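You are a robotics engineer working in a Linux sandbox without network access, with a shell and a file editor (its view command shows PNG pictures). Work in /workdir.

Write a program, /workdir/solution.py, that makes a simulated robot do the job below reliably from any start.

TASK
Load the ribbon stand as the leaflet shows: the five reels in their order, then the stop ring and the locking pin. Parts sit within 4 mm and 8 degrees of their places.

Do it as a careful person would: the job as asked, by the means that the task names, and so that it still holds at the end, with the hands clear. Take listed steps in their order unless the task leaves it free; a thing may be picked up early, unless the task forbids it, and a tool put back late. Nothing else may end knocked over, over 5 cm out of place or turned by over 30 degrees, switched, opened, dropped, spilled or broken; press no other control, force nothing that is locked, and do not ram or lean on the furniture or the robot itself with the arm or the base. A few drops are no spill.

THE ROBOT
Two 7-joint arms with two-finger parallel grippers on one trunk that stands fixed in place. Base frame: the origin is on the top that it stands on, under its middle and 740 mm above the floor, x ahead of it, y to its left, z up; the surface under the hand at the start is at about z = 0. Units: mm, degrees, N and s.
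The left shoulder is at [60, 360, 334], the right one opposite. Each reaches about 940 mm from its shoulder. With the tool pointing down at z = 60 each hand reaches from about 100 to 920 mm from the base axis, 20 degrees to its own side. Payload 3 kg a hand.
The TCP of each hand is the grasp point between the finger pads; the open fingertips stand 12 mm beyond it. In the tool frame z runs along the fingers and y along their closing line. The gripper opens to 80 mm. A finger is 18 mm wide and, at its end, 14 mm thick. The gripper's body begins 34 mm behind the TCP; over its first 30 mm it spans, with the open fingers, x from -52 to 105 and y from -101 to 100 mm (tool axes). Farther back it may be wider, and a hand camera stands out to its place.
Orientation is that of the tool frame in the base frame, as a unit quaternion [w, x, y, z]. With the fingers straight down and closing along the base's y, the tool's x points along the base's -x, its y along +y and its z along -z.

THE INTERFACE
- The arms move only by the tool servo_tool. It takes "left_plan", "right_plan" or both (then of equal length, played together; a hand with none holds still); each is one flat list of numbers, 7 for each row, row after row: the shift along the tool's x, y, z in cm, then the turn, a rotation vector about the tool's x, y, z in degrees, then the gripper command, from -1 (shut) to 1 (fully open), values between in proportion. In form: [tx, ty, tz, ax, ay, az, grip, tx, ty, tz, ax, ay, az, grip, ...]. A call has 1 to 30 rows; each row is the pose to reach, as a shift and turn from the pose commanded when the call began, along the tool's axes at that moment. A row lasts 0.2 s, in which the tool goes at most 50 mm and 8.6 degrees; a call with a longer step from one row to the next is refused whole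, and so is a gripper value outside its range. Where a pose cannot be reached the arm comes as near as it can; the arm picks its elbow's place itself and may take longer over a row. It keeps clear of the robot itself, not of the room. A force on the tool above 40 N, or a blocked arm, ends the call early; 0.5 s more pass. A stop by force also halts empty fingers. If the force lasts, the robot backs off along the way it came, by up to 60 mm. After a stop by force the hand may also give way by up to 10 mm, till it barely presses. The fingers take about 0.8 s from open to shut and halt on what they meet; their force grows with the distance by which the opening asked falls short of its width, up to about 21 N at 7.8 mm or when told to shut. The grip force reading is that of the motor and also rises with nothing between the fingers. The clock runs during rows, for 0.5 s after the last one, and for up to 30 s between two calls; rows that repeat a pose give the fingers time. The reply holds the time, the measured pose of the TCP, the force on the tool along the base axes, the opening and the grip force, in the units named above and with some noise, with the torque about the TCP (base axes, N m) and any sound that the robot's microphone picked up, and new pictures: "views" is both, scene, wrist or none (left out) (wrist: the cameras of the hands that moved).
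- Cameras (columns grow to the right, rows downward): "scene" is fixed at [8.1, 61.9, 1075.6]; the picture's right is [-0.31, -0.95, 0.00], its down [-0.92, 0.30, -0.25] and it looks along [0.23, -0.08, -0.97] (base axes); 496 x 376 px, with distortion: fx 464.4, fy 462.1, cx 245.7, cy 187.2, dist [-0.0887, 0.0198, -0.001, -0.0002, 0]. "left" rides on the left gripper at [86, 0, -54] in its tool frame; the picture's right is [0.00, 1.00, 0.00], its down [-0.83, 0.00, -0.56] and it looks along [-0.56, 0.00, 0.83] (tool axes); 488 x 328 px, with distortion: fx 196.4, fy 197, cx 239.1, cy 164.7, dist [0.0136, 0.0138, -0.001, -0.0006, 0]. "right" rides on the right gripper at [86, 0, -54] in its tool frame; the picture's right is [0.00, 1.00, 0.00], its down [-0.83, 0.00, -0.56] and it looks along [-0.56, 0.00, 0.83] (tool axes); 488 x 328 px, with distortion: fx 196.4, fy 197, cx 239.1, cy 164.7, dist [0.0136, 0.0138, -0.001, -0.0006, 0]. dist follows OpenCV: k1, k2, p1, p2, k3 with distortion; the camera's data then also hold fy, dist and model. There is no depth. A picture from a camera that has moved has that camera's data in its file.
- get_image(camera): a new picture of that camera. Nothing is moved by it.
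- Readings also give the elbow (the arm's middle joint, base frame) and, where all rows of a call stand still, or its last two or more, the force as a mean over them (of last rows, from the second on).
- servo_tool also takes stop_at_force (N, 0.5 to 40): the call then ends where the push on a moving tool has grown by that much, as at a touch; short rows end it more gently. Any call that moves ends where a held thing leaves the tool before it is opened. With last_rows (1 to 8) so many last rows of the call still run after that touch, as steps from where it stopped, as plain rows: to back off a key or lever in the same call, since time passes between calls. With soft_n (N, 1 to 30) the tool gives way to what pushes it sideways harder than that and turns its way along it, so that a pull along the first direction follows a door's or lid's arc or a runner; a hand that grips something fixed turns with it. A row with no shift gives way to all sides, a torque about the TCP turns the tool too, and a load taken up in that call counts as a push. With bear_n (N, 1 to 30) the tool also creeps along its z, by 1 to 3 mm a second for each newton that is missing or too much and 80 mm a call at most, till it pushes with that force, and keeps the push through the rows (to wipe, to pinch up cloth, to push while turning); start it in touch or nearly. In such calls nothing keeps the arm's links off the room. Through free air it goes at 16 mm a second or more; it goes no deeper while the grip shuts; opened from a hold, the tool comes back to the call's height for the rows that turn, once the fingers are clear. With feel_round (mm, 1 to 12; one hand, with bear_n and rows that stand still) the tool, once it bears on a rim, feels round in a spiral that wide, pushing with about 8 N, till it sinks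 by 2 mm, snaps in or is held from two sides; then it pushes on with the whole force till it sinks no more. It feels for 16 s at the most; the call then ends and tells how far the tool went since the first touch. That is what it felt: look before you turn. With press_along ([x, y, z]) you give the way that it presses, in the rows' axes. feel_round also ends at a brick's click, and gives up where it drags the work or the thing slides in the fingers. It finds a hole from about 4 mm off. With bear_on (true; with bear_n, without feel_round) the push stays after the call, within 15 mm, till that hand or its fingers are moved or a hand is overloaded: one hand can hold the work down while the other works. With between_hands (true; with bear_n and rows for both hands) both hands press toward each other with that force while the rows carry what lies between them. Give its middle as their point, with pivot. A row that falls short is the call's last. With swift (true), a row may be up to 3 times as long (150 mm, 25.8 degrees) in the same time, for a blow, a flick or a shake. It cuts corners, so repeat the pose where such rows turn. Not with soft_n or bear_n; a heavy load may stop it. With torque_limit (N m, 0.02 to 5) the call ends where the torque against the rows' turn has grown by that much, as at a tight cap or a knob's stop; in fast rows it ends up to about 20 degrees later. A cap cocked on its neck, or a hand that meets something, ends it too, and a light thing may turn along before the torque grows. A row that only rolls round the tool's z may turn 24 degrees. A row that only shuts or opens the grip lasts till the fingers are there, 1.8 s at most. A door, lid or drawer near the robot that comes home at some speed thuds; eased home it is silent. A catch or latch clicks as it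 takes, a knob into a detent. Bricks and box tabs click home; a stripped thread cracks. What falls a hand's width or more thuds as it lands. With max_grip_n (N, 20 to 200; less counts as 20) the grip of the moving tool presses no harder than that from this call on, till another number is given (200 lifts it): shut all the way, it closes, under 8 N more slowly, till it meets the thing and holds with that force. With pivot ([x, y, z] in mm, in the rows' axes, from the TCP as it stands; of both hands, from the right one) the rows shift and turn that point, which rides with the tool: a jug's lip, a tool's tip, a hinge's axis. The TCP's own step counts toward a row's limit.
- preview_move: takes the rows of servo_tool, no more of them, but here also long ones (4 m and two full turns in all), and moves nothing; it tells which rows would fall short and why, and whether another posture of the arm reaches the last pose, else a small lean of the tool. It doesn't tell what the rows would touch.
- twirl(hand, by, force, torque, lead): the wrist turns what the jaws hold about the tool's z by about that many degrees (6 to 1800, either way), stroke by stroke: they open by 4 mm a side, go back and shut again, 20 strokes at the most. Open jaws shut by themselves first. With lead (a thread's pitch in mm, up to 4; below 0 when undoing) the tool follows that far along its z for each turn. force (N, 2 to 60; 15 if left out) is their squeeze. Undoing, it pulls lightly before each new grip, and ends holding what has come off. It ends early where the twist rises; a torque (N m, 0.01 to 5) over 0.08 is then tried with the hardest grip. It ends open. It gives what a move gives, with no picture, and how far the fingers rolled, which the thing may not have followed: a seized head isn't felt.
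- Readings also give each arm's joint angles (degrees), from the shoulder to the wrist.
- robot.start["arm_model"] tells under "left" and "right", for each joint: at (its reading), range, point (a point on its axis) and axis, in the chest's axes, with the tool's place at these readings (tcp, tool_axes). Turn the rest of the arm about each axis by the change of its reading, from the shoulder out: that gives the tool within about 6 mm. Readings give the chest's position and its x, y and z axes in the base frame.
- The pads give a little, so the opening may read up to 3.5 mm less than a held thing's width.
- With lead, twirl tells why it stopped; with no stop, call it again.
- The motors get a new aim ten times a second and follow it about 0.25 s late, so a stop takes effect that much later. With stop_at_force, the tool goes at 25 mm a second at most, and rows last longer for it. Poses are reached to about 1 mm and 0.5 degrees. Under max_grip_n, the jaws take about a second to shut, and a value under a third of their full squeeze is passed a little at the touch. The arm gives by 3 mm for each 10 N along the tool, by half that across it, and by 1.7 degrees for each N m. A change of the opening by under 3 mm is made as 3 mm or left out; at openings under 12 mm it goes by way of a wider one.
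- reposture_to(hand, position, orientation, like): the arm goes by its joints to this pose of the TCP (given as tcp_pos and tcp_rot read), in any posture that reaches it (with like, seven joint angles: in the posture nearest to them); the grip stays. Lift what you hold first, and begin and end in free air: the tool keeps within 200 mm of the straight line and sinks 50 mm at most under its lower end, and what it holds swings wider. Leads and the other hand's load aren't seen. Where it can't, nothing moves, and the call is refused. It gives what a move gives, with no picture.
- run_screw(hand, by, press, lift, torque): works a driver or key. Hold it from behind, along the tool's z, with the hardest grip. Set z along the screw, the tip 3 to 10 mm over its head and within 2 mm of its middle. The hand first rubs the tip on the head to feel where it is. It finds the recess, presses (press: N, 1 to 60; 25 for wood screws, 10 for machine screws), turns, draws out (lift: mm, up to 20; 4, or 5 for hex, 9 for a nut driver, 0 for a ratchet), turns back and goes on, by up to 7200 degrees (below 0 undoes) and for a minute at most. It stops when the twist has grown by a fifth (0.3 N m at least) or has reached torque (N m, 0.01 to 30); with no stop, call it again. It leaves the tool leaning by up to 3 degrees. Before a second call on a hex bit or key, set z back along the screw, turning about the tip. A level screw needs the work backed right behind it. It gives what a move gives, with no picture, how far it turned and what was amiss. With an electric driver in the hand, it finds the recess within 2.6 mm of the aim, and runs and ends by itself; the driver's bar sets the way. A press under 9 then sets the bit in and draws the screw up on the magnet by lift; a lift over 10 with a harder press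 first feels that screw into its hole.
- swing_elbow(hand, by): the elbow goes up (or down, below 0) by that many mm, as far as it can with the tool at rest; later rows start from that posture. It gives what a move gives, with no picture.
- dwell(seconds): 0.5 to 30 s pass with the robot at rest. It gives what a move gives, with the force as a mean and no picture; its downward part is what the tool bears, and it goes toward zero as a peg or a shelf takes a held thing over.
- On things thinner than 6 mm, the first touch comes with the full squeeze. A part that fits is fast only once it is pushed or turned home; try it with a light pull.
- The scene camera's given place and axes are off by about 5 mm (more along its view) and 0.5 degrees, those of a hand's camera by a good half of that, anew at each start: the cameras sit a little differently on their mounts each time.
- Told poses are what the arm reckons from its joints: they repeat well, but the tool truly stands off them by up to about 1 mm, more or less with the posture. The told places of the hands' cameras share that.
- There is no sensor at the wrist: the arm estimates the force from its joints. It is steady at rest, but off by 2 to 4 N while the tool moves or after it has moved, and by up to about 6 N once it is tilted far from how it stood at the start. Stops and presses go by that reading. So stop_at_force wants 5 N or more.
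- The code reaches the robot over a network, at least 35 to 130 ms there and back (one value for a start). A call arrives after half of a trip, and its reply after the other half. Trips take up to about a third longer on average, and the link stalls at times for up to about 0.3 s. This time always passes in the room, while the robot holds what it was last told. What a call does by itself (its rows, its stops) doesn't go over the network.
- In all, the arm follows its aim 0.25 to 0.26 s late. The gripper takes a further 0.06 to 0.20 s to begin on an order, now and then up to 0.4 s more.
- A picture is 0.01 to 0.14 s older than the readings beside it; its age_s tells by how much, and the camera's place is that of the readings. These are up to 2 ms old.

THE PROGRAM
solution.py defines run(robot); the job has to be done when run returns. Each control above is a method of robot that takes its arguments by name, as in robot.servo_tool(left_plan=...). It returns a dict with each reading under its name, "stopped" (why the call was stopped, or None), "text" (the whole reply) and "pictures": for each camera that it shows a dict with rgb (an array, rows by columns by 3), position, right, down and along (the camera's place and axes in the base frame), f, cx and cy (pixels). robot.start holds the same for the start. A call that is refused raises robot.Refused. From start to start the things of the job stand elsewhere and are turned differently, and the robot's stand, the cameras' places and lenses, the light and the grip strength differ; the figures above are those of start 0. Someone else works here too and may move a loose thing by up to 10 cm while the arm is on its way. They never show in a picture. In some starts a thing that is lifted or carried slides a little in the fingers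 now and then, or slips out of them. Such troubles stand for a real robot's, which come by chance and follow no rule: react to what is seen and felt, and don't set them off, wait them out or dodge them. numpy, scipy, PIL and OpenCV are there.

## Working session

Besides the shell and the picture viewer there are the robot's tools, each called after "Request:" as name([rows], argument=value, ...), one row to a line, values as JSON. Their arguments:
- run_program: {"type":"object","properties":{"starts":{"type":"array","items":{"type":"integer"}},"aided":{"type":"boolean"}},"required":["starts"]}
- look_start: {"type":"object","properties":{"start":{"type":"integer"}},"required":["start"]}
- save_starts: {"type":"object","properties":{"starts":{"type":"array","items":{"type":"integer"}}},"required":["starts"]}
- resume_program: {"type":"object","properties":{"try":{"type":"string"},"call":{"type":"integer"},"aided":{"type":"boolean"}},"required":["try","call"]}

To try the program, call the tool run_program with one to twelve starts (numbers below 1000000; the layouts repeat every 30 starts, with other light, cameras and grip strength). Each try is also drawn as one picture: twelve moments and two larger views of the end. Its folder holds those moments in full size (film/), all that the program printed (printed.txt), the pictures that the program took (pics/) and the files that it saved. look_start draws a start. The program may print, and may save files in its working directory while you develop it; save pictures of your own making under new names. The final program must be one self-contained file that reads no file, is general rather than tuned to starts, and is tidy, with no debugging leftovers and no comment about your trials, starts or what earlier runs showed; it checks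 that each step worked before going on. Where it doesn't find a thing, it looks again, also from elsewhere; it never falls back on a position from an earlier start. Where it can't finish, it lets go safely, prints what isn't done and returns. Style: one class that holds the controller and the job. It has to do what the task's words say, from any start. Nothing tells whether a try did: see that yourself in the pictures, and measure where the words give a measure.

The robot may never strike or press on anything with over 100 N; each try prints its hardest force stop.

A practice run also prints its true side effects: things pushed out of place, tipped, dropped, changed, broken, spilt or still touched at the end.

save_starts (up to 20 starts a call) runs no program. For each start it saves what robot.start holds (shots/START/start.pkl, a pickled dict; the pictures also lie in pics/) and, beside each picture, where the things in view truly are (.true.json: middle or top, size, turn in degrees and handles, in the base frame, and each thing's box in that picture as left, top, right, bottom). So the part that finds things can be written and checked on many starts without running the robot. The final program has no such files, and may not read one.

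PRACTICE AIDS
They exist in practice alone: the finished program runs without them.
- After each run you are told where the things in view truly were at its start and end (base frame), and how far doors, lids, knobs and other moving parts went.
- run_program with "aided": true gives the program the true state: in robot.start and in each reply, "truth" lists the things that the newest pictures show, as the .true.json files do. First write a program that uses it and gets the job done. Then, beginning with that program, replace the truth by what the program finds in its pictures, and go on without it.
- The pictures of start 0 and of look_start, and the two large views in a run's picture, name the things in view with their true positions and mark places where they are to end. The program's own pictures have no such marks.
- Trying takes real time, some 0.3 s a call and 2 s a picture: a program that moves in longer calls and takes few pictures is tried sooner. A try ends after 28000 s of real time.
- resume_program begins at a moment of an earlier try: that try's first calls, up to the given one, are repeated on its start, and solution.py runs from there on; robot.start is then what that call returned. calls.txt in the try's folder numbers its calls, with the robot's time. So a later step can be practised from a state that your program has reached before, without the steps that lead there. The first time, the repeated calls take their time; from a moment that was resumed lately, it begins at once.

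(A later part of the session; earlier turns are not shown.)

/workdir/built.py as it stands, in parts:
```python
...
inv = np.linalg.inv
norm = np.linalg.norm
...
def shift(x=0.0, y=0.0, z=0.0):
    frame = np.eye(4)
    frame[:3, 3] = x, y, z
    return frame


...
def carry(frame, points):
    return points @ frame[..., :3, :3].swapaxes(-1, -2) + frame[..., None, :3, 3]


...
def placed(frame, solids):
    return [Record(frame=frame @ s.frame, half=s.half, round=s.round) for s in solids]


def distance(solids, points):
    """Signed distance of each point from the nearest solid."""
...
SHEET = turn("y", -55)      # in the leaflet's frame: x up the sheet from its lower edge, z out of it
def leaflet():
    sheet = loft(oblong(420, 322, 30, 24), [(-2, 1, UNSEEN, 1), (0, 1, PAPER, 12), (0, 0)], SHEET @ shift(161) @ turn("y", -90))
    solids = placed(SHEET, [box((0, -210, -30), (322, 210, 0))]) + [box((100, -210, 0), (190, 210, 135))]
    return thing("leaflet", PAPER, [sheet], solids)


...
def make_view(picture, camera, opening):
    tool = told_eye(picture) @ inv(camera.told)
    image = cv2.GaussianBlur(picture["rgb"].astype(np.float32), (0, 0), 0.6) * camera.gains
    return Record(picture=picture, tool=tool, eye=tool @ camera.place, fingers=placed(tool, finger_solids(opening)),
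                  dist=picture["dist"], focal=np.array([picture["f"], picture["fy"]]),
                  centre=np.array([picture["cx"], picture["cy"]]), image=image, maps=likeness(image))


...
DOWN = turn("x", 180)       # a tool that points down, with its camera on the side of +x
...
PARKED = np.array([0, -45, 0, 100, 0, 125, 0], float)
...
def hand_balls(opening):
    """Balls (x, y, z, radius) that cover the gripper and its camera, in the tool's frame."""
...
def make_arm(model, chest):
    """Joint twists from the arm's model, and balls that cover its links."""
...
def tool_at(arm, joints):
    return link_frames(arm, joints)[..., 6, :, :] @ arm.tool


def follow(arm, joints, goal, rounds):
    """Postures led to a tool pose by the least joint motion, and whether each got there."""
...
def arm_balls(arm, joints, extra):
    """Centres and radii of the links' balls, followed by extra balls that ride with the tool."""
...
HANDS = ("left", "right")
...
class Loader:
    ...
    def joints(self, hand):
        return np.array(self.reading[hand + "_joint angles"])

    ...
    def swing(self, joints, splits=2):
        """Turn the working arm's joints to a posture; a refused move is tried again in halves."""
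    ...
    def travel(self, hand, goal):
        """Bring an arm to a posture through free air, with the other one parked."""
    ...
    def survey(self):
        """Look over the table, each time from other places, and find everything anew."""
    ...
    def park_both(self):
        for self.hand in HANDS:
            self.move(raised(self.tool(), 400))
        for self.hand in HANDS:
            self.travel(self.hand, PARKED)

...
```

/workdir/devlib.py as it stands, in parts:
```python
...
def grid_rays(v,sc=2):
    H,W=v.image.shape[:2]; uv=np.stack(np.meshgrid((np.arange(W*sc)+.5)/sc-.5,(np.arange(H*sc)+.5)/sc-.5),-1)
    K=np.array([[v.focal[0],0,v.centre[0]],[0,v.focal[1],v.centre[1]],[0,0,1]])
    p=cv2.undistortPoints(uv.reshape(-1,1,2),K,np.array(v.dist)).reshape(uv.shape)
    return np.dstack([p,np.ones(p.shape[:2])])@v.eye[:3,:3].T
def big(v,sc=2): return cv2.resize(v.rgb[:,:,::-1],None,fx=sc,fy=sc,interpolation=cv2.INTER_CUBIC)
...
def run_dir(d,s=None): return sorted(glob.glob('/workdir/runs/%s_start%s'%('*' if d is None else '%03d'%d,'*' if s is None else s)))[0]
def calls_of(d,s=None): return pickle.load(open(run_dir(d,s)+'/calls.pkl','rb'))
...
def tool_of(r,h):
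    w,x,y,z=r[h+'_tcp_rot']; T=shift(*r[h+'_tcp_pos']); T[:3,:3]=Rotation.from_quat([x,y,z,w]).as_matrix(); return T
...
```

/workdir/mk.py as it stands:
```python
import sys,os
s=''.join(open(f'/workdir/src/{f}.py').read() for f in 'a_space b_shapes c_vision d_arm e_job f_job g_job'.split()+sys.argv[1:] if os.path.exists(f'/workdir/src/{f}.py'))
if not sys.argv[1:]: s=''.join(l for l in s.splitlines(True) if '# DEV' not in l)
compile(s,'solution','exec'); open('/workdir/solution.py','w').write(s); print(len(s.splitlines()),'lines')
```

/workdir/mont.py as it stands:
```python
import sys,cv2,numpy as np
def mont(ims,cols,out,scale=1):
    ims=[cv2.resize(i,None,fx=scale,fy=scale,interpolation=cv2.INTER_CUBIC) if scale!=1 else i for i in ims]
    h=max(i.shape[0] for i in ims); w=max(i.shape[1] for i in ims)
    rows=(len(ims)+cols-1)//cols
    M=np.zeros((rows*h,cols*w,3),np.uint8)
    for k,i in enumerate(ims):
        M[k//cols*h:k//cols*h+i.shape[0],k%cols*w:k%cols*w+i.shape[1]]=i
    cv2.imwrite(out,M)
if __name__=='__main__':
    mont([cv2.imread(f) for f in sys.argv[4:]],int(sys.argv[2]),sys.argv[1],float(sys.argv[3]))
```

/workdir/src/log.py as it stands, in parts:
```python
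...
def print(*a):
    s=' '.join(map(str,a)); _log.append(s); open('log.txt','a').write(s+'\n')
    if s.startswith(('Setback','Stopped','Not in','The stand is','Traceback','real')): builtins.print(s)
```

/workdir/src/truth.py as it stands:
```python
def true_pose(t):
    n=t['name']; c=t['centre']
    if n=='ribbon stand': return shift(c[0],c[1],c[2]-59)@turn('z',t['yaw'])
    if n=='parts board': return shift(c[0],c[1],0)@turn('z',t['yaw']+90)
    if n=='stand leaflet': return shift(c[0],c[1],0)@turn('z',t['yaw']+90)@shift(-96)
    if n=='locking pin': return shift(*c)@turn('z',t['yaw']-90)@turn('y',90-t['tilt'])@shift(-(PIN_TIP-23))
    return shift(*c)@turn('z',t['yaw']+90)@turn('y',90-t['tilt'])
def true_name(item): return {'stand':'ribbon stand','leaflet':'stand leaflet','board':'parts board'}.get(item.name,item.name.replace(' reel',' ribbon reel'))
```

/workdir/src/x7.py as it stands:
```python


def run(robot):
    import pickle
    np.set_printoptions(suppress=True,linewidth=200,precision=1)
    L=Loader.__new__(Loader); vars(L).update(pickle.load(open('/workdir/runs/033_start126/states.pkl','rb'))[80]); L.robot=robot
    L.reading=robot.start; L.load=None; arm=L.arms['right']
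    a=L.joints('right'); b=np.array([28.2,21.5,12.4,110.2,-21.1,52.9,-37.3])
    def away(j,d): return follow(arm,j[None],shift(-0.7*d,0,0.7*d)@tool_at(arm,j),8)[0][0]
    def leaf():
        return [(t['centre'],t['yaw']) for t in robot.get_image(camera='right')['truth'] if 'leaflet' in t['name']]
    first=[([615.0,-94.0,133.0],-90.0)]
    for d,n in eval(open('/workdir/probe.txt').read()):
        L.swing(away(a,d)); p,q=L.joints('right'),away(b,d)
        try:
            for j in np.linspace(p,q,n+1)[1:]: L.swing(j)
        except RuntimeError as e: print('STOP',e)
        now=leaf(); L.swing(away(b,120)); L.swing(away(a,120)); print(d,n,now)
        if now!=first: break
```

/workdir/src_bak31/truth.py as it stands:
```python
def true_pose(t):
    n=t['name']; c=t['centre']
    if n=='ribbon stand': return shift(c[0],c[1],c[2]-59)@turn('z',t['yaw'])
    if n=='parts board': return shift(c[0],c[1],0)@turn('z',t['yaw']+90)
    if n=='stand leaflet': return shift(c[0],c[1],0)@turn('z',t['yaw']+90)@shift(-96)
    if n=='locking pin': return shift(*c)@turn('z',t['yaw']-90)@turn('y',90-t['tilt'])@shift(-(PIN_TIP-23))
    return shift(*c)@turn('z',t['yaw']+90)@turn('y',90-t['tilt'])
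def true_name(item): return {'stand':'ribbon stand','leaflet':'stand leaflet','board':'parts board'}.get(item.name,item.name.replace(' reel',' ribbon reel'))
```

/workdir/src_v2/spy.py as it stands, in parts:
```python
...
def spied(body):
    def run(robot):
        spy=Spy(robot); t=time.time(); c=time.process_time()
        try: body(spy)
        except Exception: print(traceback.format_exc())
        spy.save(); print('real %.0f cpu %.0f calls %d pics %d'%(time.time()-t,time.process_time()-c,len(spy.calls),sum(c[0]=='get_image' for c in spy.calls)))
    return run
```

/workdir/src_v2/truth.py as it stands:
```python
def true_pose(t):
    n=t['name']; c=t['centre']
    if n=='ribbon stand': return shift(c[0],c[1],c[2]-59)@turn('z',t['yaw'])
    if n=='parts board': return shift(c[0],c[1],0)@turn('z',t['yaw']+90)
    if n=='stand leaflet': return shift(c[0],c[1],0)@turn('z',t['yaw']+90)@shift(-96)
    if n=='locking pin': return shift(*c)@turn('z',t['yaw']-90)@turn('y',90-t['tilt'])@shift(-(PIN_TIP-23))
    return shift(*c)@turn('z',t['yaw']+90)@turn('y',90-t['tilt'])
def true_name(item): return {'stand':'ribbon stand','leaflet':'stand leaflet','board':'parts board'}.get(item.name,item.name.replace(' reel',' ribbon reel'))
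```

```bash
cd /workdir; export OMP_NUM_THREADS=1 OPENBLAS_NUM_THREADS=1; cat > w6.py <<'E'
from devlib import *
np.set_printoptions(suppress=True,linewidth=220,precision=1)
cases={(25,60):[308],(25,62):[60],(26,81):[284],(31,103):[226],(31,107):[341],(31,120):[273,282,285],(33,126):[70,80],(33,150):[307]}
near=[]
for path in sorted(glob.glob('/workdir/runs/*')):
    d,s=int(path.split('/')[-1][:3]),int(path.split('start')[1])
    if d not in (25,26,27,31,33): continue
    st,C=pickle.load(open(path+'/calls.pkl','rb')); chest=shift(*st['chest position']); arms={h:make_arm(st['arm_model'][h],chest) for h in HANDS}
    last=st; LF=leaflet(); tp=None
    for t in st['truth']:
        if 'leaflet' in t['name']: tp=true_pose(t)
    for i,(n,k,r) in enumerate(C):
        if isinstance(r,str): continue
        if n in('reposture_to','servo_tool') and tp is not None:
            h=k.get('hand') or ('left' if 'left_plan' in k else 'right'); a=np.array(last[h+'_joint angles']); b=np.array(r[h+'_joint angles'])
            line=np.linspace(a,b,31); balls=hand_balls(last[h+'_gripper_width']); c,rad=arm_balls(arms[h],line,balls)
            D=distance(placed(tp,LF.solids),c)-rad; q,w=np.unravel_index(D.argmin(),D.shape); hit=i+1 in cases.get((d,s),[])
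            if hit or D.min()<25:
                T=tool_at(arms[h],line[q]); local=carry(inv(tp@SHEET),c[q,w][None])[0]; nb=w-len(arms[h].radii)
                near.append((D.min(),'%s %d/%d %d %s gap %.1f f %.2f ball %s sheet %s len %.0f dj %s'%('HIT' if hit else '   ',d,s,i+1,n[:5],D.min(),q/30,balls[nb] if nb>=0 else 'link %d'%w,local,norm(c[-1,w]-c[0,w]),(b-a).round())))
        if 'left_tcp_pos' in r: last=r
        for t in r.get('truth') or []:
            if 'leaflet' in t['name']: tp=true_pose(t)
for g,l in sorted(near): 
    if g<17 or 'HIT' in l: print(l)
print(len(near))
E
python3 w6.py
```

```text
    27/80 239 servo gap 1.1 f 1.00 ball [-20.  72. -45.  15.] sheet [ 70.8 219.6  13. ] len 54 dj [-1.  8.  1. -2.  0. -6. -2.]
    31/107 260 servo gap 1.6 f 1.00 ball [ 86.   0. -56.  24.] sheet [ 68.8 126.   25.6] len 2 dj [ 0.  0. -0. -0.  0.  1.  1.]
    31/107 261 servo gap 1.6 f 0.00 ball [ 86.   0. -56.  24.] sheet [ 68.8 126.   25.6] len 0 dj [ 0.  0.  0.  0. -0.  0.  0.]
    31/107 262 servo gap 1.7 f 0.00 ball [ 86.   0. -56.  24.] sheet [ 68.7 126.1  25.7] len 18 dj [ 1. -2. -1.  1.  1.  2. -1.]
    31/111 320 servo gap 1.8 f 1.00 ball [ 20.  54. -45.  15.] sheet [ 62.2 219.9  13.5] len 1 dj [-1.  0.  1. -0.  0.  0. -1.]
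    31/111 321 servo gap 1.8 f 0.00 ball [ 20.  54. -45.  15.] sheet [ 62.2 219.9  13.5] len 0 dj [0. 0. 0. 0. 0. 0. 0.]
    31/111 322 servo gap 1.8 f 0.00 ball [ 20.  54. -45.  15.] sheet [ 62.2 219.9  13.5] len 17 dj [-0. -3.  0.  1. -0.  2.  0.]
    27/80 241 servo gap 1.8 f 0.00 ball [-20.  72. -45.  15.] sheet [ 70.2 219.6  13.8] len 1 dj [ 0.  0. -0. -0.  0.  0.  0.]
    31/112 348 servo gap 2.3 f 0.57 ball [ 86.   0. -56.  24.] sheet [66.7 89.7 26.3] len 1 dj [ 0.  0. -0.  0.  0. -0.  0.]
    31/112 349 servo gap 2.3 f 0.00 ball [ 86.   0. -56.  24.] sheet [66.5 89.1 26.3] len 0 dj [0. 0. 0. 0. 0. 0. 0.]
    31/112 350 servo gap 2.3 f 0.00 ball [ 86.   0. -56.  24.] sheet [66.5 89.1 26.3] len 25 dj [-0. -4.  0.  1. -1.  3.  0.]
    31/112 347 servo gap 2.3 f 1.00 ball [ 86.   0. -56.  24.] sheet [66.9 90.4 26.3] len 32 dj [-1.  5.  1. -1. -0. -3.  0.]
    27/80 242 servo gap 2.3 f 0.00 ball [-20.  72. -45.  15.] sheet [ 69.4 220.3  13.9] len 2 dj [-1.  0.  0.  0.  0. -0. -1.]
    31/111 318 servo gap 2.4 f 1.00 ball [ 20.  54. -45.  15.] sheet [ 60.9 220.4  14. ] len 55 dj [ 1.  9. -1. -2. -2. -7.  4.]
    27/80 243 servo gap 3.2 f 0.00 ball [-20.  72. -45.  15.] sheet [ 68.6 221.7  13.9] len 19 dj [ 0. -3. -0.  1. -0.  2.  0.]
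    31/107 258 servo gap 3.2 f 1.00 ball [ 86.   0. -56.  24.] sheet [ 69.1 126.3  27.2] len 54 dj [-1.  7.  1. -2. -1. -6. -0.]
HIT 31/107 341 servo gap 3.6 f 1.00 ball [ 86.   0. -56.  24.] sheet [76.3 78.9 27.6] len 76 dj [-0.  6.  0.  1. -1. -9. -2.]
HIT 31/103 226 servo gap 3.9 f 1.00 ball [-42.   0. -55.  17.] sheet [ 86.2 -61.5  20.9] len 40 dj [-3. -2. -1.  3. -0. -1. -4.]
HIT 25/62 60 servo gap 3.9 f 1.00 ball [ 86.   0. -56.  24.] sheet [ 76.1 120.7  27.9] len 85 dj [-1. 10.  1. -3. -1. -4. -1.]
HIT 31/120 285 servo gap 4.8 f 1.00 ball link 18 sheet [254.8 191.7  62.8] len 26 dj [  0.   4.   0. -10.  -0.   6.   0.]
    31/96 283 servo gap 5.1 f 1.00 ball [-20. -90. -45.  15.] sheet [ 31.3 137.9  20.1] len 1 dj [-0.  0.  0.  0.  0.  0.  0.]
    31/96 284 servo gap 5.1 f 0.00 ball [-20. -90. -45.  15.] sheet [ 31.3 137.9  20.1] len 19 dj [-0. -2.  0.  1.  0.  1. -1.]
    33/150 97 servo gap 5.2 f 1.00 ball [-20. -90. -45.  15.] sheet [81.8 68.2 20.2] len 1 dj [ 0.  0.  0. -0.  0.  0.  0.]
    33/150 98 servo gap 5.2 f 0.00 ball [-20. -90. -45.  15.] sheet [81.8 68.2 20.2] len 49 dj [ 3. -2.  2.  3.  1. -1.  4.]
    33/150 96 servo gap 5.3 f 1.00 ball [-20. -90. -45.  15.] sheet [81.  67.7 20.3] len 5 dj [-0.  1.  0. -0.  0. -0.  0.]
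    31/96 282 servo gap 5.7 f 1.00 ball [-20. -90. -45.  15.] sheet [ 30.9 138.7  20.7] len 2 dj [ 0.  0. -0. -1.  0.  1.  1.]
    31/96 280 servo gap 5.8 f 1.00 ball [-20. -90. -45.  15.] sheet [ 32.5 137.8  20.8] len 56 dj [-2.  2. -1.  5. -2. -7.  2.]
    31/103 428 servo gap 6.1 f 0.20 ball link 18 sheet [266.4 248.   51.5] len 55 dj [ 0.  3.  0.  5.  0. -8.  0.]
HIT 31/120 282 servo gap 6.1 f 1.00 ball link 18 sheet [240.3 178.7  64.1] len 16 dj [-0.  2.  0. -0.  0. -1.  0.]
    31/103 426 servo gap 6.2 f 1.00 ball link 18 sheet [277.5 247.4  52.2] len 115 dj [  0.  13.   1.  -0.  -0. -13.  -2.]
    31/112 181 servo gap 6.2 f 1.00 ball [-20.  90. -45.  15.] sheet [68.9 61.6 21.2] len 31 dj [-1.  5.  1. -1.  0. -4.  0.]
    31/112 182 servo gap 6.2 f 0.00 ball [-20.  90. -45.  15.] sheet [68.9 61.6 21.2] len 1 dj [ 0. -0. -0.  0.  0. -0.  0.]
    33/141 304 servo gap 6.5 f 1.00 ball [ 20.  72. -45.  15.] sheet [ 56.3 205.8  21.5] len 1 dj [-0.  0.  0.  0.  0.  0.  0.]
    33/141 305 servo gap 6.5 f 0.00 ball [ 20.  72. -45.  15.] sheet [ 56.3 205.8  21.5] len 18 dj [-0. -3.  0.  1. -0.  2.  0.]
    31/103 270 servo gap 6.6 f 1.00 ball [ 9. 50. 12.  0.] sheet [  16.8 -128.2    6.6] len 2 dj [ 0.  0.  0. -0.  0.  0.  0.]
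    33/141 303 servo gap 6.7 f 1.00 ball [ 20.  72. -45.  15.] sheet [ 56.1 204.9  21.7] len 1 dj [ 0.  0.  0. -0.  0.  0.  0.]
    31/112 183 servo gap 6.9 f 0.00 ball [-20.  90. -45.  15.] sheet [68.6 62.5 21.9] len 0 dj [0. 0. 0. 0. 0. 0. 0.]
    31/112 184 servo gap 6.9 f 0.00 ball [-20.  90. -45.  15.] sheet [68.6 62.5 21.9] len 43 dj [ 0. -6.  0.  0. -0.  6.  0.]
    31/103 269 servo gap 7.1 f 1.00 ball [ 9. 50. 12.  0.] sheet [  15.4 -128.5    7.1] len 1 dj [ 0.  0.  0. -0.  0.  0. -1.]
    31/103 227 servo gap 7.2 f 0.00 ball [-42.   0. -55.  17.] sheet [ 83.9 -59.5  24.2] len 54 dj [-0. -7. -1. -1. -1.  8.  1.]
    31/103 267 servo gap 7.3 f 1.00 ball [ 9. 50. 12.  0.] sheet [  15.4 -127.6    7.3] len 56 dj [-3.  5. -2. -2. -3. -4.  1.]
    31/103 225 servo gap 7.4 f 1.00 ball [-42.   0. -55.  17.] sheet [ 83.9 -21.9  24.4] len 4 dj [ 0.  1.  0. -0.  0. -0.  0.]
    33/141 301 servo gap 7.4 f 1.00 ball [ 20.  72. -45.  15.] sheet [ 56.3 205.5  22.4] len 54 dj [-0.  9.  1. -2. -0. -7.  1.]
    33/150 93 servo gap 7.5 f 1.00 ball [-20. -90. -45.  15.] sheet [85.4 68.1 22.5] len 54 dj [-1.  2. -0.  6. -1. -8.  0.]
    33/150 95 servo gap 7.5 f 0.00 ball [-20. -90. -45.  15.] sheet [85.4 68.1 22.5] len 1 dj [0. 0. 0. 0. 0. 0. 0.]
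    31/103 222 servo gap 7.8 f 1.00 ball [-42.   0. -55.  17.] sheet [ 87.5 -22.4  24.8] len 56 dj [ 0.  7.  1.  1.  1. -7. -0.]
    31/103 224 servo gap 7.8 f 0.00 ball [-42.   0. -55.  17.] sheet [ 87.5 -22.4  24.8] len 1 dj [ 0. -0. -0.  1. -0. -1. -0.]
    31/103 430 servo gap 8.3 f 0.00 ball link 18 sheet [222.4 251.6  51.7] len 3 dj [ 0. -0.  0.  0. -0. -1. -1.]
HIT 25/60 308 servo gap 8.7 f 1.00 ball link 18 sheet [270.8 188.7  66.7] len 26 dj [ 0.  3.  0. -8. -0.  5.  0.]
    31/107 244 servo gap 8.8 f 1.00 ball [-20.  90. -45.  15.] sheet [ 62.2 157.6  23.8] len 39 dj [-3. -1. -1.  2. -1. -1. -4.]
    31/107 245 servo gap 8.8 f 0.00 ball [-20.  90. -45.  15.] sheet [ 62.2 157.6  23.8] len 54 dj [-0. -6. -0. -1. -0.  7.  0.]
    31/112 362 servo gap 9.3 f 1.00 ball [-42.   0. -55.  17.] sheet [33.2 91.5 26.3] len 1 dj [ 0.  0. -0. -0. -0.  0. -0.]
    31/112 363 servo gap 9.3 f 0.00 ball [-42.   0. -55.  17.] sheet [33.2 91.5 26.3] len 0 dj [0. 0. 0. 0. 0. 0. 0.]
    31/112 364 servo gap 9.3 f 0.00 ball [-42.   0. -55.  17.] sheet [33.2 91.5 26.3] len 18 dj [ 0. -3.  0.  1. -0.  2.  1.]
    31/103 271 servo gap 9.5 f 0.00 ball [ 9.  41.5 12.   0. ] sheet [  14.8 -120.5    9.5] len 18 dj [-0. -2.  0.  1.  0.  1. -1.]
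    27/77 255 servo gap 9.6 f 1.00 ball [-20. -90. -45.  15.] sheet [54.  16.7 24.6] len 56 dj [-0.  7.  0. -2.  0. -5. -0.]
    27/77 257 servo gap 9.6 f 0.00 ball [-20. -90. -45.  15.] sheet [54.  16.7 24.6] len 2 dj [ 0.  0.  0. -0.  0.  0.  0.]
    27/73 273 servo gap 9.7 f 1.00 ball [  0. -68. -72.  38.] sheet [119.5 207.6  47.7] len 113 dj [ 0. 13.  1. -7. -3. -4. -7.]
    27/73 275 servo gap 9.7 f 0.00 ball [  0. -68. -72.  38.] sheet [119.5 207.6  47.7] len 59 dj [  1.  -1.   1.   9.   4. -11.   4.]
    31/103 431 servo gap 9.8 f 0.00 ball link 18 sheet [222.  250.2  54.7] len 0 dj [0. 0. 0. 0. 0. 0. 0.]
    31/103 432 servo gap 9.8 f 0.00 ball link 18 sheet [222.  250.2  54.7] len 18 dj [ 0. -3.  0.  1. -0.  2.  0.]
    31/103 200 repos gap 10.1 f 0.50 ball [-20.  90. -45.  15.] sheet [254.9 216.2  24.3] len 325 dj [ 49.  20.  -5. -28.   1.   8. 116.]
HIT 31/120 273 servo gap 10.1 f 1.00 ball link 18 sheet [251.7 178.3  68.1] len 5 dj [-0.  0.  0. -0. -0. -0.  0.]
    27/77 258 servo gap 10.2 f 0.00 ball [-20. -90. -45.  15.] sheet [54.7 18.3 25.2] len 1 dj [ 0.  0.  0. -0.  0.  1.  0.]
    27/77 259 servo gap 10.2 f 0.00 ball [-20. -90. -45.  15.] sheet [55.1 18.7 25.2] len 18 dj [ 0. -2. -0.  1. -0.  1.  0.]
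    31/112 360 servo gap 10.3 f 1.00 ball [-42.   0. -55.  17.] sheet [32.7 91.2 27.3] len 55 dj [ 1.  4.  1.  3.  2. -8. -0.]
    33/133 270 servo gap 11.0 f 1.00 ball [-20. -54. -45.  15.] sheet [ 36.8 217.5  24.9] len 1 dj [ 0.  0. -0. -0.  0.  0.  0.]
    33/133 271 servo gap 11.0 f 0.00 ball [-20. -54. -45.  15.] sheet [ 36.8 217.5  24.9] len 19 dj [ 0. -2.  0.  1. -0.  1.  0.]
    26/81 247 servo gap 11.4 f 1.00 ball [ 86.   0. -56.  24.] sheet [ 83.3 201.1  35.4] len 40 dj [-2.  4.  0. -9.  0.  4. -3.]
    26/81 248 servo gap 11.4 f 0.00 ball [ 86.   0. -56.  24.] sheet [ 83.3 201.1  35.4] len 27 dj [-0. -3.  0.  2. -0.  1.  0.]
    27/80 244 servo gap 11.5 f 0.00 ball [-20.  72. -45.  15.] sheet [ 84.3 220.7  24.2] len 54 dj [ 0. -8. -0.  2. -1.  6.  1.]
    31/111 323 servo gap 11.5 f 0.00 ball [ 20.  54. -45.  15.] sheet [ 75.7 220.2  24.4] len 55 dj [-1. -9.  2.  2.  0.  7. -0.]
    33/141 288 servo gap 11.7 f 1.00 ball [ 86.   0. -56.  24.] sheet [ 83.3 206.   35.7] len 39 dj [ -2.   5.   0. -10.   0.   5.  -3.]
    33/141 289 servo gap 11.7 f 0.00 ball [ 86.   0. -56.  24.] sheet [ 83.3 206.   35.7] len 52 dj [-0. -6.  0.  4. -0.  3.  0.]
    33/133 269 servo gap 12.0 f 1.00 ball [  0. -68. -72.  38.] sheet [ 60.6 204.7  50. ] len 2 dj [-0. -0.  0.  0.  0. -0. -1.]
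    27/83 119 servo gap 12.1 f 1.00 ball [ 86.   0. -56.  24.] sheet [67.1 72.3 36.1] len 78 dj [-0.  8.  1. -0. -0. -7. -4.]
    27/83 121 servo gap 12.1 f 0.00 ball [ 86.   0. -56.  24.] sheet [67.1 72.3 36.1] len 8 dj [ 0. -0.  0.  1.  0. -1. -0.]
    31/120 286 servo gap 12.2 f 0.00 ball link 18 sheet [249.5 187.4  70.2] len 33 dj [-0. -3.  1.  0.  0.  3.  0.]
    27/73 278 servo gap 12.4 f 1.00 ball [  0. -68. -72.  38.] sheet [ 60.6 207.   50.4] len 0 dj [ 0.  0.  0.  0.  0. -0.  0.]
    27/73 279 servo gap 12.4 f 0.00 ball [  0. -68. -72.  38.] sheet [ 60.6 207.   50.4] len 18 dj [-0. -2.  0.  1. -0.  1.  0.]
    31/104 254 servo gap 12.5 f 1.00 ball [-20.  90. -45.  15.] sheet [ 82.4 235.7   9.8] len 120 dj [-3. 16.  2. -7. -3. -9.  4.]
    31/104 256 servo gap 12.5 f 0.00 ball [-20.  90. -45.  15.] sheet [ 82.4 235.7   9.8] len 56 dj [ -3.  10.   1. -15.  -2.   4.   1.]
    27/73 277 servo gap 12.6 f 1.00 ball [  0. -68. -72.  38.] sheet [ 60.5 206.9  50.6] len 2 dj [-0.  0.  0. -1.  0.  1. -0.]
    31/107 263 servo gap 12.6 f 0.00 ball [ 86.   0. -56.  24.] sheet [ 83.5 126.8  36.6] len 55 dj [-1. -7.  1.  2. -1.  4.  0.]
    31/120 283 servo gap 12.7 f 0.00 ball link 18 sheet [235.6 177.4  70.7] len 2 dj [ 0. -0. -0.  1. -0. -1.  0.]
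    31/107 332 servo gap 12.8 f 1.00 ball [-20. -90. -45.  15.] sheet [36.3 54.7 27.8] len 3 dj [-0. -0.  0.  0.  0. -0. -0.]
    31/107 333 servo gap 12.8 f 0.00 ball [-20. -90. -45.  15.] sheet [36.3 54.7 27.8] len 1 dj [ 0. -0.  0.  0. -0.  0.  0.]
    33/133 267 servo gap 13.2 f 1.00 ball [  0. -68. -72.  38.] sheet [ 59.6 206.2  51.2] len 56 dj [ 2.  3.  1.  3.  0. -6. -0.]
    27/73 210 repos gap 13.2 f 0.50 ball [-20.  90. -45.  15.] sheet [255.5 215.7  27.6] len 327 dj [ 46.  21.  -2. -30.  -0.   8. 116.]
    33/142 300 repos gap 13.4 f 0.20 ball [-20.  90. -45.  15.] sheet [246.5 215.2  27.9] len 471 dj [ 23.  -8.  -4. -27.  66.   3. -99.]
    31/107 334 servo gap 13.4 f 0.00 ball [-20. -90. -45.  15.] sheet [36.9 55.4 28.4] len 16 dj [ 0. -2.  0.  0.  0.  2. -0.]
    25/66 266 servo gap 13.5 f 0.43 ball link 16 sheet [127.5 245.6  62. ] len 55 dj [-2.  4. -3.  1. -5. -6.  3.]
    31/120 272 servo gap 13.5 f 1.00 ball link 18 sheet [254.8 179.1  71.5] len 13 dj [-0.  2.  0. -3.  0.  3.  0.]
    25/60 309 servo gap 13.8 f 0.00 ball link 18 sheet [267.2 186.7  71.8] len 31 dj [-0. -3.  1.  0.  0.  3.  0.]
    25/62 62 servo gap 13.9 f 0.00 ball [ 86.   0. -56.  24.] sheet [ 69.2 117.9  37.9] len 12 dj [-0. -0.  0.  1.  1.  0. -0.]
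    33/133 202 repos gap 13.9 f 0.50 ball [-20.  90. -45.  15.] sheet [254.7 219.3  27.4] len 321 dj [ 40.  21.   4. -30.  -2.   9. 118.]
    31/107 343 servo gap 14.0 f 0.00 ball [ 86.   0. -56.  24.] sheet [69.  75.9 38. ] len 13 dj [-0.  0.  0.  1.  1.  1.  0.]
    31/103 433 servo gap 14.2 f 1.00 ball link 18 sheet [292.3 245.4  62.9] len 56 dj [-1. -2. -0. -6. -1.  9.  0.]
    31/103 434 servo gap 14.2 f 0.00 ball link 18 sheet [292.3 245.4  62.9] len 96 dj [ -0. -11.   0.  -0.  -0.  11.   1.]
HIT 33/150 307 repos gap 14.2 f 0.13 ball [ 20. -90. -45.  15.] sheet [265.4 208.8  29.2] len 144 dj [-16. -12.   6.   7.  -0.  38. -74.]
    31/120 274 servo gap 14.2 f 0.00 ball link 18 sheet [248.8 177.1  72.2] len 6 dj [-0. -1.  0.  0.  0.  0.  0.]
    31/120 284 servo gap 14.3 f 0.00 ball link 18 sheet [236.7 176.   72.3] len 0 dj [0. 0. 0. 0. 0. 0. 0.]
    31/107 330 servo gap 14.3 f 1.00 ball [-20. -90. -45.  15.] sheet [36.7 56.8 29.3] len 55 dj [-2. -1. -0.  9. -1. -8.  2.]
    31/112 358 servo gap 14.7 f 1.00 ball [-42.   0. -55.  17.] sheet [87.5 89.7 31.7] len 112 dj [ -0.  13.   1.   0.   2. -13.  -4.]
    31/111 316 servo gap 14.9 f 0.77 ball [ 86.   0. -56.  24.] sheet [181.1 248.9   0.7] len 107 dj [  2.  16.  -2.  -0.  -1. -15.  -1.]
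HIT 26/81 284 repos gap 14.9 f 0.50 ball [-20.  90. -45.  15.] sheet [167.  194.2  29.9] len 431 dj [  31.   17.    9.  -29.  -31.   39. -202.]
    33/142 293 servo gap 15.0 f 0.47 ball link 16 sheet [128.3 251.2  60.2] len 55 dj [-2.  6. -4. -1. -7. -5.  3.]
    31/120 276 servo gap 15.1 f 1.00 ball link 18 sheet [248.6 179.   73.1] len 4 dj [ 0.  0.  0.  0. -0. -1.  0.]
    31/120 277 servo gap 15.1 f 0.00 ball link 18 sheet [248.6 179.   73.1] len 5 dj [-0. -0.  0.  0.  0.  0.  0.]
    31/96 285 servo gap 15.4 f 0.00 ball [-20. -90. -45.  15.] sheet [ 46.8 138.   30.4] len 55 dj [ 1. -2.  2. -5.  2.  7. -2.]
    33/133 265 servo gap 15.6 f 1.00 ball link 16 sheet [194.6 261.   53. ] len 111 dj [-0. 10.  1. -0.  1. -9. -3.]
    26/62 120 servo gap 15.6 f 1.00 ball link 18 sheet [204.2 245.   64.7] len 125 dj [ 3. 15. -1. -8. -0. -3. -7.]
    26/62 122 servo gap 15.6 f 0.00 ball link 18 sheet [204.2 245.   64.7] len 54 dj [  6.   9.  -1. -13.  -1.   1.   3.]
    25/60 305 servo gap 15.6 f 1.00 ball link 18 sheet [249.3 176.3  73.6] len 15 dj [-0.  2.  0. -0. -0. -1.  0.]
    25/60 306 servo gap 15.6 f 0.00 ball link 18 sheet [249.3 176.3  73.6] len 1 dj [ 0. -0.  0.  0.  0. -0.  0.]
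    31/120 279 servo gap 15.8 f 1.00 ball link 18 sheet [247.1 176.6  73.8] len 6 dj [ 0.  1.  0. -0. -0. -0.  0.]
    31/120 280 servo gap 15.8 f 0.00 ball link 18 sheet [247.1 176.6  73.8] len 4 dj [-0. -0.  0.  0.  0.  0.  0.]
    31/103 274 repos gap 16.2 f 0.50 ball [-20.  90. -45.  15.] sheet [291.8 170.   31.2] len 742 dj [-46. -25. -12.  21.  32.  40.  50.]
HIT 33/126 70 servo gap 16.3 f 1.00 ball link 16 sheet [ 144.  -193.2   74.3] len 107 dj [ -1.  14.   0.  -2.  -2. -11.   7.]
    25/60 307 servo gap 16.5 f 0.00 ball link 18 sheet [248.7 176.8  74.5] len 0 dj [0. 0. 0. 0. 0. 0. 0.]
    33/141 306 servo gap 16.7 f 0.00 ball [ 20.  72. -45.  15.] sheet [ 71.5 205.6  31.7] len 55 dj [-1. -9.  1.  2. -0.  7. -0.]
    25/66 264 servo gap 16.7 f 1.00 ball link 16 sheet [141.4 228.8  72.2] len 120 dj [ 0. 15. -2. -3. -5. -9.  9.]
    33/126 72 servo gap 16.7 f 0.43 ball link 16 sheet [ 124.1 -212.2   74.7] len 56 dj [-2.  2. -2.  4. -4. -7.  2.]
    31/111 324 servo gap 16.7 f 0.13 ball [ 86.   0. -56.  24.] sheet [185.7 250.7   2.5] len 90 dj [ -1. -13.   1.   0.   1.  13.  -1.]
    31/112 351 servo gap 16.8 f 0.00 ball [ 86.   0. -56.  24.] sheet [86.8 90.4 40.8] len 136 dj [ -1. -18.   1.   2.  -3.  16.   2.]
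    33/139 247 servo gap 16.8 f 1.00 ball [-20.  90. -45.  15.] sheet [ 75.8 241.8  -7. ] len 55 dj [ 1.  9. -2. -2. -2. -7.  1.]
    33/139 249 servo gap 16.8 f 0.00 ball [-20.  90. -45.  15.] sheet [ 75.8 241.8  -7. ] len 2 dj [-1. -0.  1. -0.  1.  0. -1.]
    33/150 111 servo gap 16.8 f 0.10 ball [-20. -90. -45.  15.] sheet [71.6 86.9 31.8] len 54 dj [ 2.  4.  3. -0.  5. -5. -2.]
    31/104 261 servo gap 16.9 f 0.97 ball [-20.  90. -45.  15.] sheet [ 95.8 236.3  18. ] len 54 dj [  2. -10.  -2.  14.  -0.  -4.   1.]
    33/150 109 servo gap 16.9 f 1.00 ball [-20. -90. -45.  15.] sheet [76.  90.2 31.9] len 109 dj [  1.  15.   0.  -3.   6.  -6. -10.]
    31/104 262 servo gap 16.9 f 0.00 ball [-20.  90. -45.  15.] sheet [ 96.2 235.2  19.5] len 103 dj [  1. -14.  -2.   6.  -3.   8.   1.]
    33/142 295 servo gap 17.0 f 0.00 ball link 17 sheet [143.  233.3  71.2] len 3 dj [ 0.  0.  0.  0. -0. -0.  0.]
HIT 33/126 80 repos gap 18.9 f 0.93 ball [-20. -90. -45.  15.] sheet [325.4   7.5  33.8] len 561 dj [ 20.  23.  22.  -3.  -0. -33. -15.]
259
```

```bash
cd /workdir; sed -i 's/first=\[(\[615.0,-94.0,133.0\],-90.0)\]/first=[([617.0,-91.0,133.0],-90.0)]/' src/x7.py; echo "[(0,8),(0,4),(25,1),(15,1),(0,3),(10,1),(0,2),(5,1),(0,1)]" > probe.txt; python3 mk.py x7
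```

```text
1501 lines
```

Request:
resume_program(try="033_start126", call=79, aided=true)

```text
start 126: the program ran to its end; ended at 221 s after 12 calls; force stops 0; side effects: ribbons red is still touched; picture: runs/037_start126/film.png
truly, at the start (base frame, mm): ribbon stand middle [313.0, -93.0, 59.0], turned 167.0 degrees; red ribbon reel middle [434.0, -380.0, 39.0], turned -176.0 degrees; gold ribbon reel middle [297.0, 120.0, 39.0], turned -180.0 degrees; green ribbon reel middle [343.0, -296.0, 39.0], turned -176.0 degrees; pink ribbon reel middle [387.0, 210.0, 39.0], turned -180.0 degrees; blue ribbon reel middle [265.0, -392.0, 39.0], turned -176.0 degrees; stop ring middle [212.0, 119.0, 30.0], turned -180.0 degrees; locking pin middle [370.0, 38.0, 10.0], turned -94.0 degrees; stand leaflet middle [615.0, -94.0, 133.0], turned -90.0 degrees; parts board middle [302.0, 170.0, 8.0], turned -90.0 degrees
truly, at the end (base frame, mm): ribbon stand middle [313.0, -93.0, 59.0], turned 167.0 degrees; red ribbon reel middle [421.0, -505.0, 476.0], turned 67.0 degrees; gold ribbon reel middle [297.0, 120.0, 39.0], turned -180.0 degrees; green ribbon reel middle [343.0, -296.0, 39.0], turned -176.0 degrees; pink ribbon reel middle [387.0, 210.0, 39.0], turned -180.0 degrees; blue ribbon reel middle [265.0, -392.0, 39.0], turned -176.0 degrees; stop ring middle [212.0, 119.0, 30.0], turned -180.0 degrees; locking pin middle [370.0, 38.0, 10.0], turned -94.0 degrees
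0 8 [([618.0, -90.0, 133.0], -90.0)]
```

```bash
cd /workdir; cat > src/x8.py <<'E'


def body(robot):
    np.set_printoptions(suppress=True,linewidth=200,precision=1)
    L=Loader(robot); L.park_both(); L.survey()
    L.travel(L.hand,PARKED)
    def go(hand,pose,start=None):
        L.hand=hand; arm=L.arms[hand]
        j,ok=follow(arm,(L.joints(hand) if start is None else np.array(start,float))[None],pose,60); print(hand,j[0],ok)
        for q in np.linspace(L.joints(hand),j[0],4)[1:]: L.swing(q)
    R=shift(400,-230,380)@DOWN
    go('right',R)
    for height,dist in ((440,330),(600,330)):
        eye=np.array([400,-230+dist,height]); C=shift(*eye); C[:3,:3]=np.array([[-1,0,0],[0,0,-1],[0,-1,0]],float).T
        T=C@inv(L.cameras['left'].place); print(T)
        go('left',T,[0,-20,0,120,-60,90,0])
        j=L.joints('right'); L.hand='right'
        for k in range(8):
            q=j.copy(); q[6]=-190+45*k; L.swing(q); robot.get_image(camera='left')
    pickle.dump(L.cameras,open('cams.pkl','wb'))
run=spied(body)
E
python3 - <<'E'
import os; os.chdir('/workdir')
from devlib import *
np.set_printoptions(suppress=True,linewidth=200,precision=1)
st,C=calls_of(33,126); L=Loader(Record(start=st)); print(L.arms['right'].limits)
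for height,dist in ((440,330),(600,330)):
    eye=np.array([400,-230+dist,height]); Cm=shift(*eye); Cm[:3,:3]=np.array([[-1,0,0],[0,0,-1],[0,-1,0]],float).T
    T=Cm@inv(L.cameras['left'].place); print(T,np.linalg.det(T))
    print(follow(L.arms['left'],np.array([[0,-20,0,120,-60,90,0.],[0,-20,0,120,60,90,0.],[-20,-20,0,120,60,120,90.],[-20,-20,0,120,-60,120,-90.]]),T,80))
print(follow(L.arms['right'],PARKED[None],shift(400,-230,380)@DOWN,60))
E
```

```text
[[-164.  -99. -164.   30. -164.  -33. -209.]
 [ 164.   99.  164.  174.  164.  179.  119.]]
[[  0.   -1.    0.  400.2]
 [  0.6  -0.   -0.8   6.5]
 [  0.8   0.    0.6 399.5]
 [  0.    0.    0.    1. ]] 1.0000000000000013
(array([[ 14. ,  -0.4,  10.7, 152.9, 127.1, 109.9,  26.6],
       [ 17.9,  -0.4,   6.8, 152.9, 127.1, 109.9,  26.6],
       [  2.6,  -0.5,  22.1, 152.9, 127.2, 110. ,  26.7],
       [ 50.1,  -0.5, -25.4, 152.9, 127. , 109.7,  26.5]]), array([ True,  True,  True,  True]))
[[  0.   -1.    0.  400.2]
 [  0.6  -0.   -0.8   6.5]
 [  0.8   0.    0.6 559.5]
 [  0.    0.    0.    1. ]] 1.0000000000000013
(array([[ 18.1, -22.6,   9.2, 149.3, 135.3,  93.9,  47.2],
       [ 19.4, -22.5,   8. , 149.2, 135. ,  93.6,  46.9],
       [  1.4, -24.9,  24.8, 150. , 139.5,  98.4,  51.3],
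       [ 48.9, -23.4, -19.2, 148.1, 129.1,  85.8,  41. ]]), array([ True,  True,  True,  True]))
(array([[-87.4, -99. ,  43.9, 136.4,  67.4, 133. , 119. ]]), array([False]))
```

```bash
cd /workdir; sed -i 's/R=shift(400,-230,380)@DOWN/R=shift(400,-230,380)@turn("z",180)@DOWN/; s/\[0,-20,0,120,-60,90,0\]/[14,-10,10,150,127,105,30]/' src/x8.py; python3 mk.py truth spy x8
```

```text
1542 lines
```

Request:
run_program(starts=[123], aided=true)

```text
start 123: the program ran to its end; ended at 96 s after 57 calls; force stops 0; side effects: none; picture: runs/038_start123/film.png
truly, at the start (base frame, mm): ribbon stand middle [323.0, -116.0, 59.0], turned -155.0 degrees; red ribbon reel middle [388.0, -410.0, 39.0], turned 180.0 degrees; gold ribbon reel middle [275.0, 55.0, 39.0], turned 177.0 degrees; green ribbon reel middle [303.0, -320.0, 39.0], turned 180.0 degrees; pink ribbon reel middle [369.0, 140.0, 39.0], turned 177.0 degrees; blue ribbon reel middle [218.0, -410.0, 39.0], turned 180.0 degrees; locking pin middle [285.0, 278.0, 10.0], turned -61.0 degrees; stand leaflet middle [559.0, -96.0, 133.0], turned -91.0 degrees; parts board middle [303.0, -365.0, 8.0], turned -90.0 degrees; parts board middle [282.0, 105.0, 8.0], turned -93.0 degrees
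truly, at the end (base frame, mm): ribbon stand middle [323.0, -116.0, 59.0], turned -155.0 degrees; red ribbon reel middle [388.0, -410.0, 39.0], turned 180.0 degrees; gold ribbon reel middle [275.0, 55.0, 39.0], turned 177.0 degrees; green ribbon reel middle [303.0, -320.0, 39.0], turned 180.0 degrees; pink ribbon reel middle [369.0, 140.0, 39.0], turned 177.0 degrees; blue ribbon reel middle [218.0, -410.0, 39.0], turned 180.0 degrees; locking pin middle [285.0, 278.0, 10.0], turned -61.0 degrees; stand leaflet middle [559.0, -96.0, 133.0], turned -91.0 degrees; parts board middle [303.0, -365.0, 8.0], turned -90.0 degrees
right [  0.4 -36.7  17.4 144.6  10.9  71.2  11. ] [ True]
[[ -0.   -1.   -0.  403.2]
 [  0.6   0.   -0.8   5. ]
 [  0.8  -0.    0.6 400.9]
 [  0.    0.    0.    1. ]]
left [ 14.4  -0.1  10.3 152.2 127.  109.6  26.7] [ True]
REFUSED reposture_to it found no way there; nothing moved
[[ -0.   -1.   -0.  403.2]
 [  0.6   0.   -0.8   5. ]
 [  0.8  -0.    0.6 560.9]
 [  0.    0.    0.    1. ]]
left [ 15.9 -22.1  11.2 148.5 135.4  94.4  47.6] [ True]
real 124 cpu 24 calls 57 pics 20
```

```bash
cd /workdir; export OMP_NUM_THREADS=1 OPENBLAS_NUM_THREADS=1; cat > w7.py <<'E'
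from devlib import *
path=run_dir(38); st,C=calls_of(38); cams=pickle.load(open(path+'/cams.pkl','rb')); chest=shift(*st['chest position']); arm=make_arm(st['arm_model']['right'],chest)
V=[]; last=st
for n,k,r in C:
    if isinstance(r,str): continue
    if n=='get_image':
        v=make_view(r['pictures'][k['camera']],cams[k['camera']],80); v.rgb=r['pictures'][k['camera']]['rgb']; v.j=np.array(last['right_joint angles']); v.T=tool_of(last,'right'); V.append(v)
    elif 'time' in r: last=r
V=V[-16:]
def draw(v,sc=3,balls=True):
    im=big(v,sc); R=grid_rays(v,sc); R/=norm(R,axis=-1,keepdims=True); c,rad=arm_balls(arm,v.j,hand_balls(80)); c=carry(v.T@inv(tool_at(arm,v.j)),c)
    m=np.zeros(R.shape[:2],np.uint8)
    for p,r in zip(c[9:],rad[9:]):
        if r>0: d=p-v.eye[:3,3]; m|=(R@d>np.sqrt(max(0,d@d-r*r))).astype(np.uint8)
    if balls: im[(m-cv2.erode(m,np.ones((3,3))))>0]=(255,0,255)
    return im
if __name__=='__main__':
    for name,ks in (('a',range(0,8)),('b',range(8,16))):
        ims=[draw(V[k],2)[0:560,290:690] for k in ks]; cv2.imwrite(f'v/wrist_{name}.png',np.vstack([np.hstack(ims[:4]),np.hstack(ims[4:])]))
E
python3 w7.py
```

```text
(no output)
```

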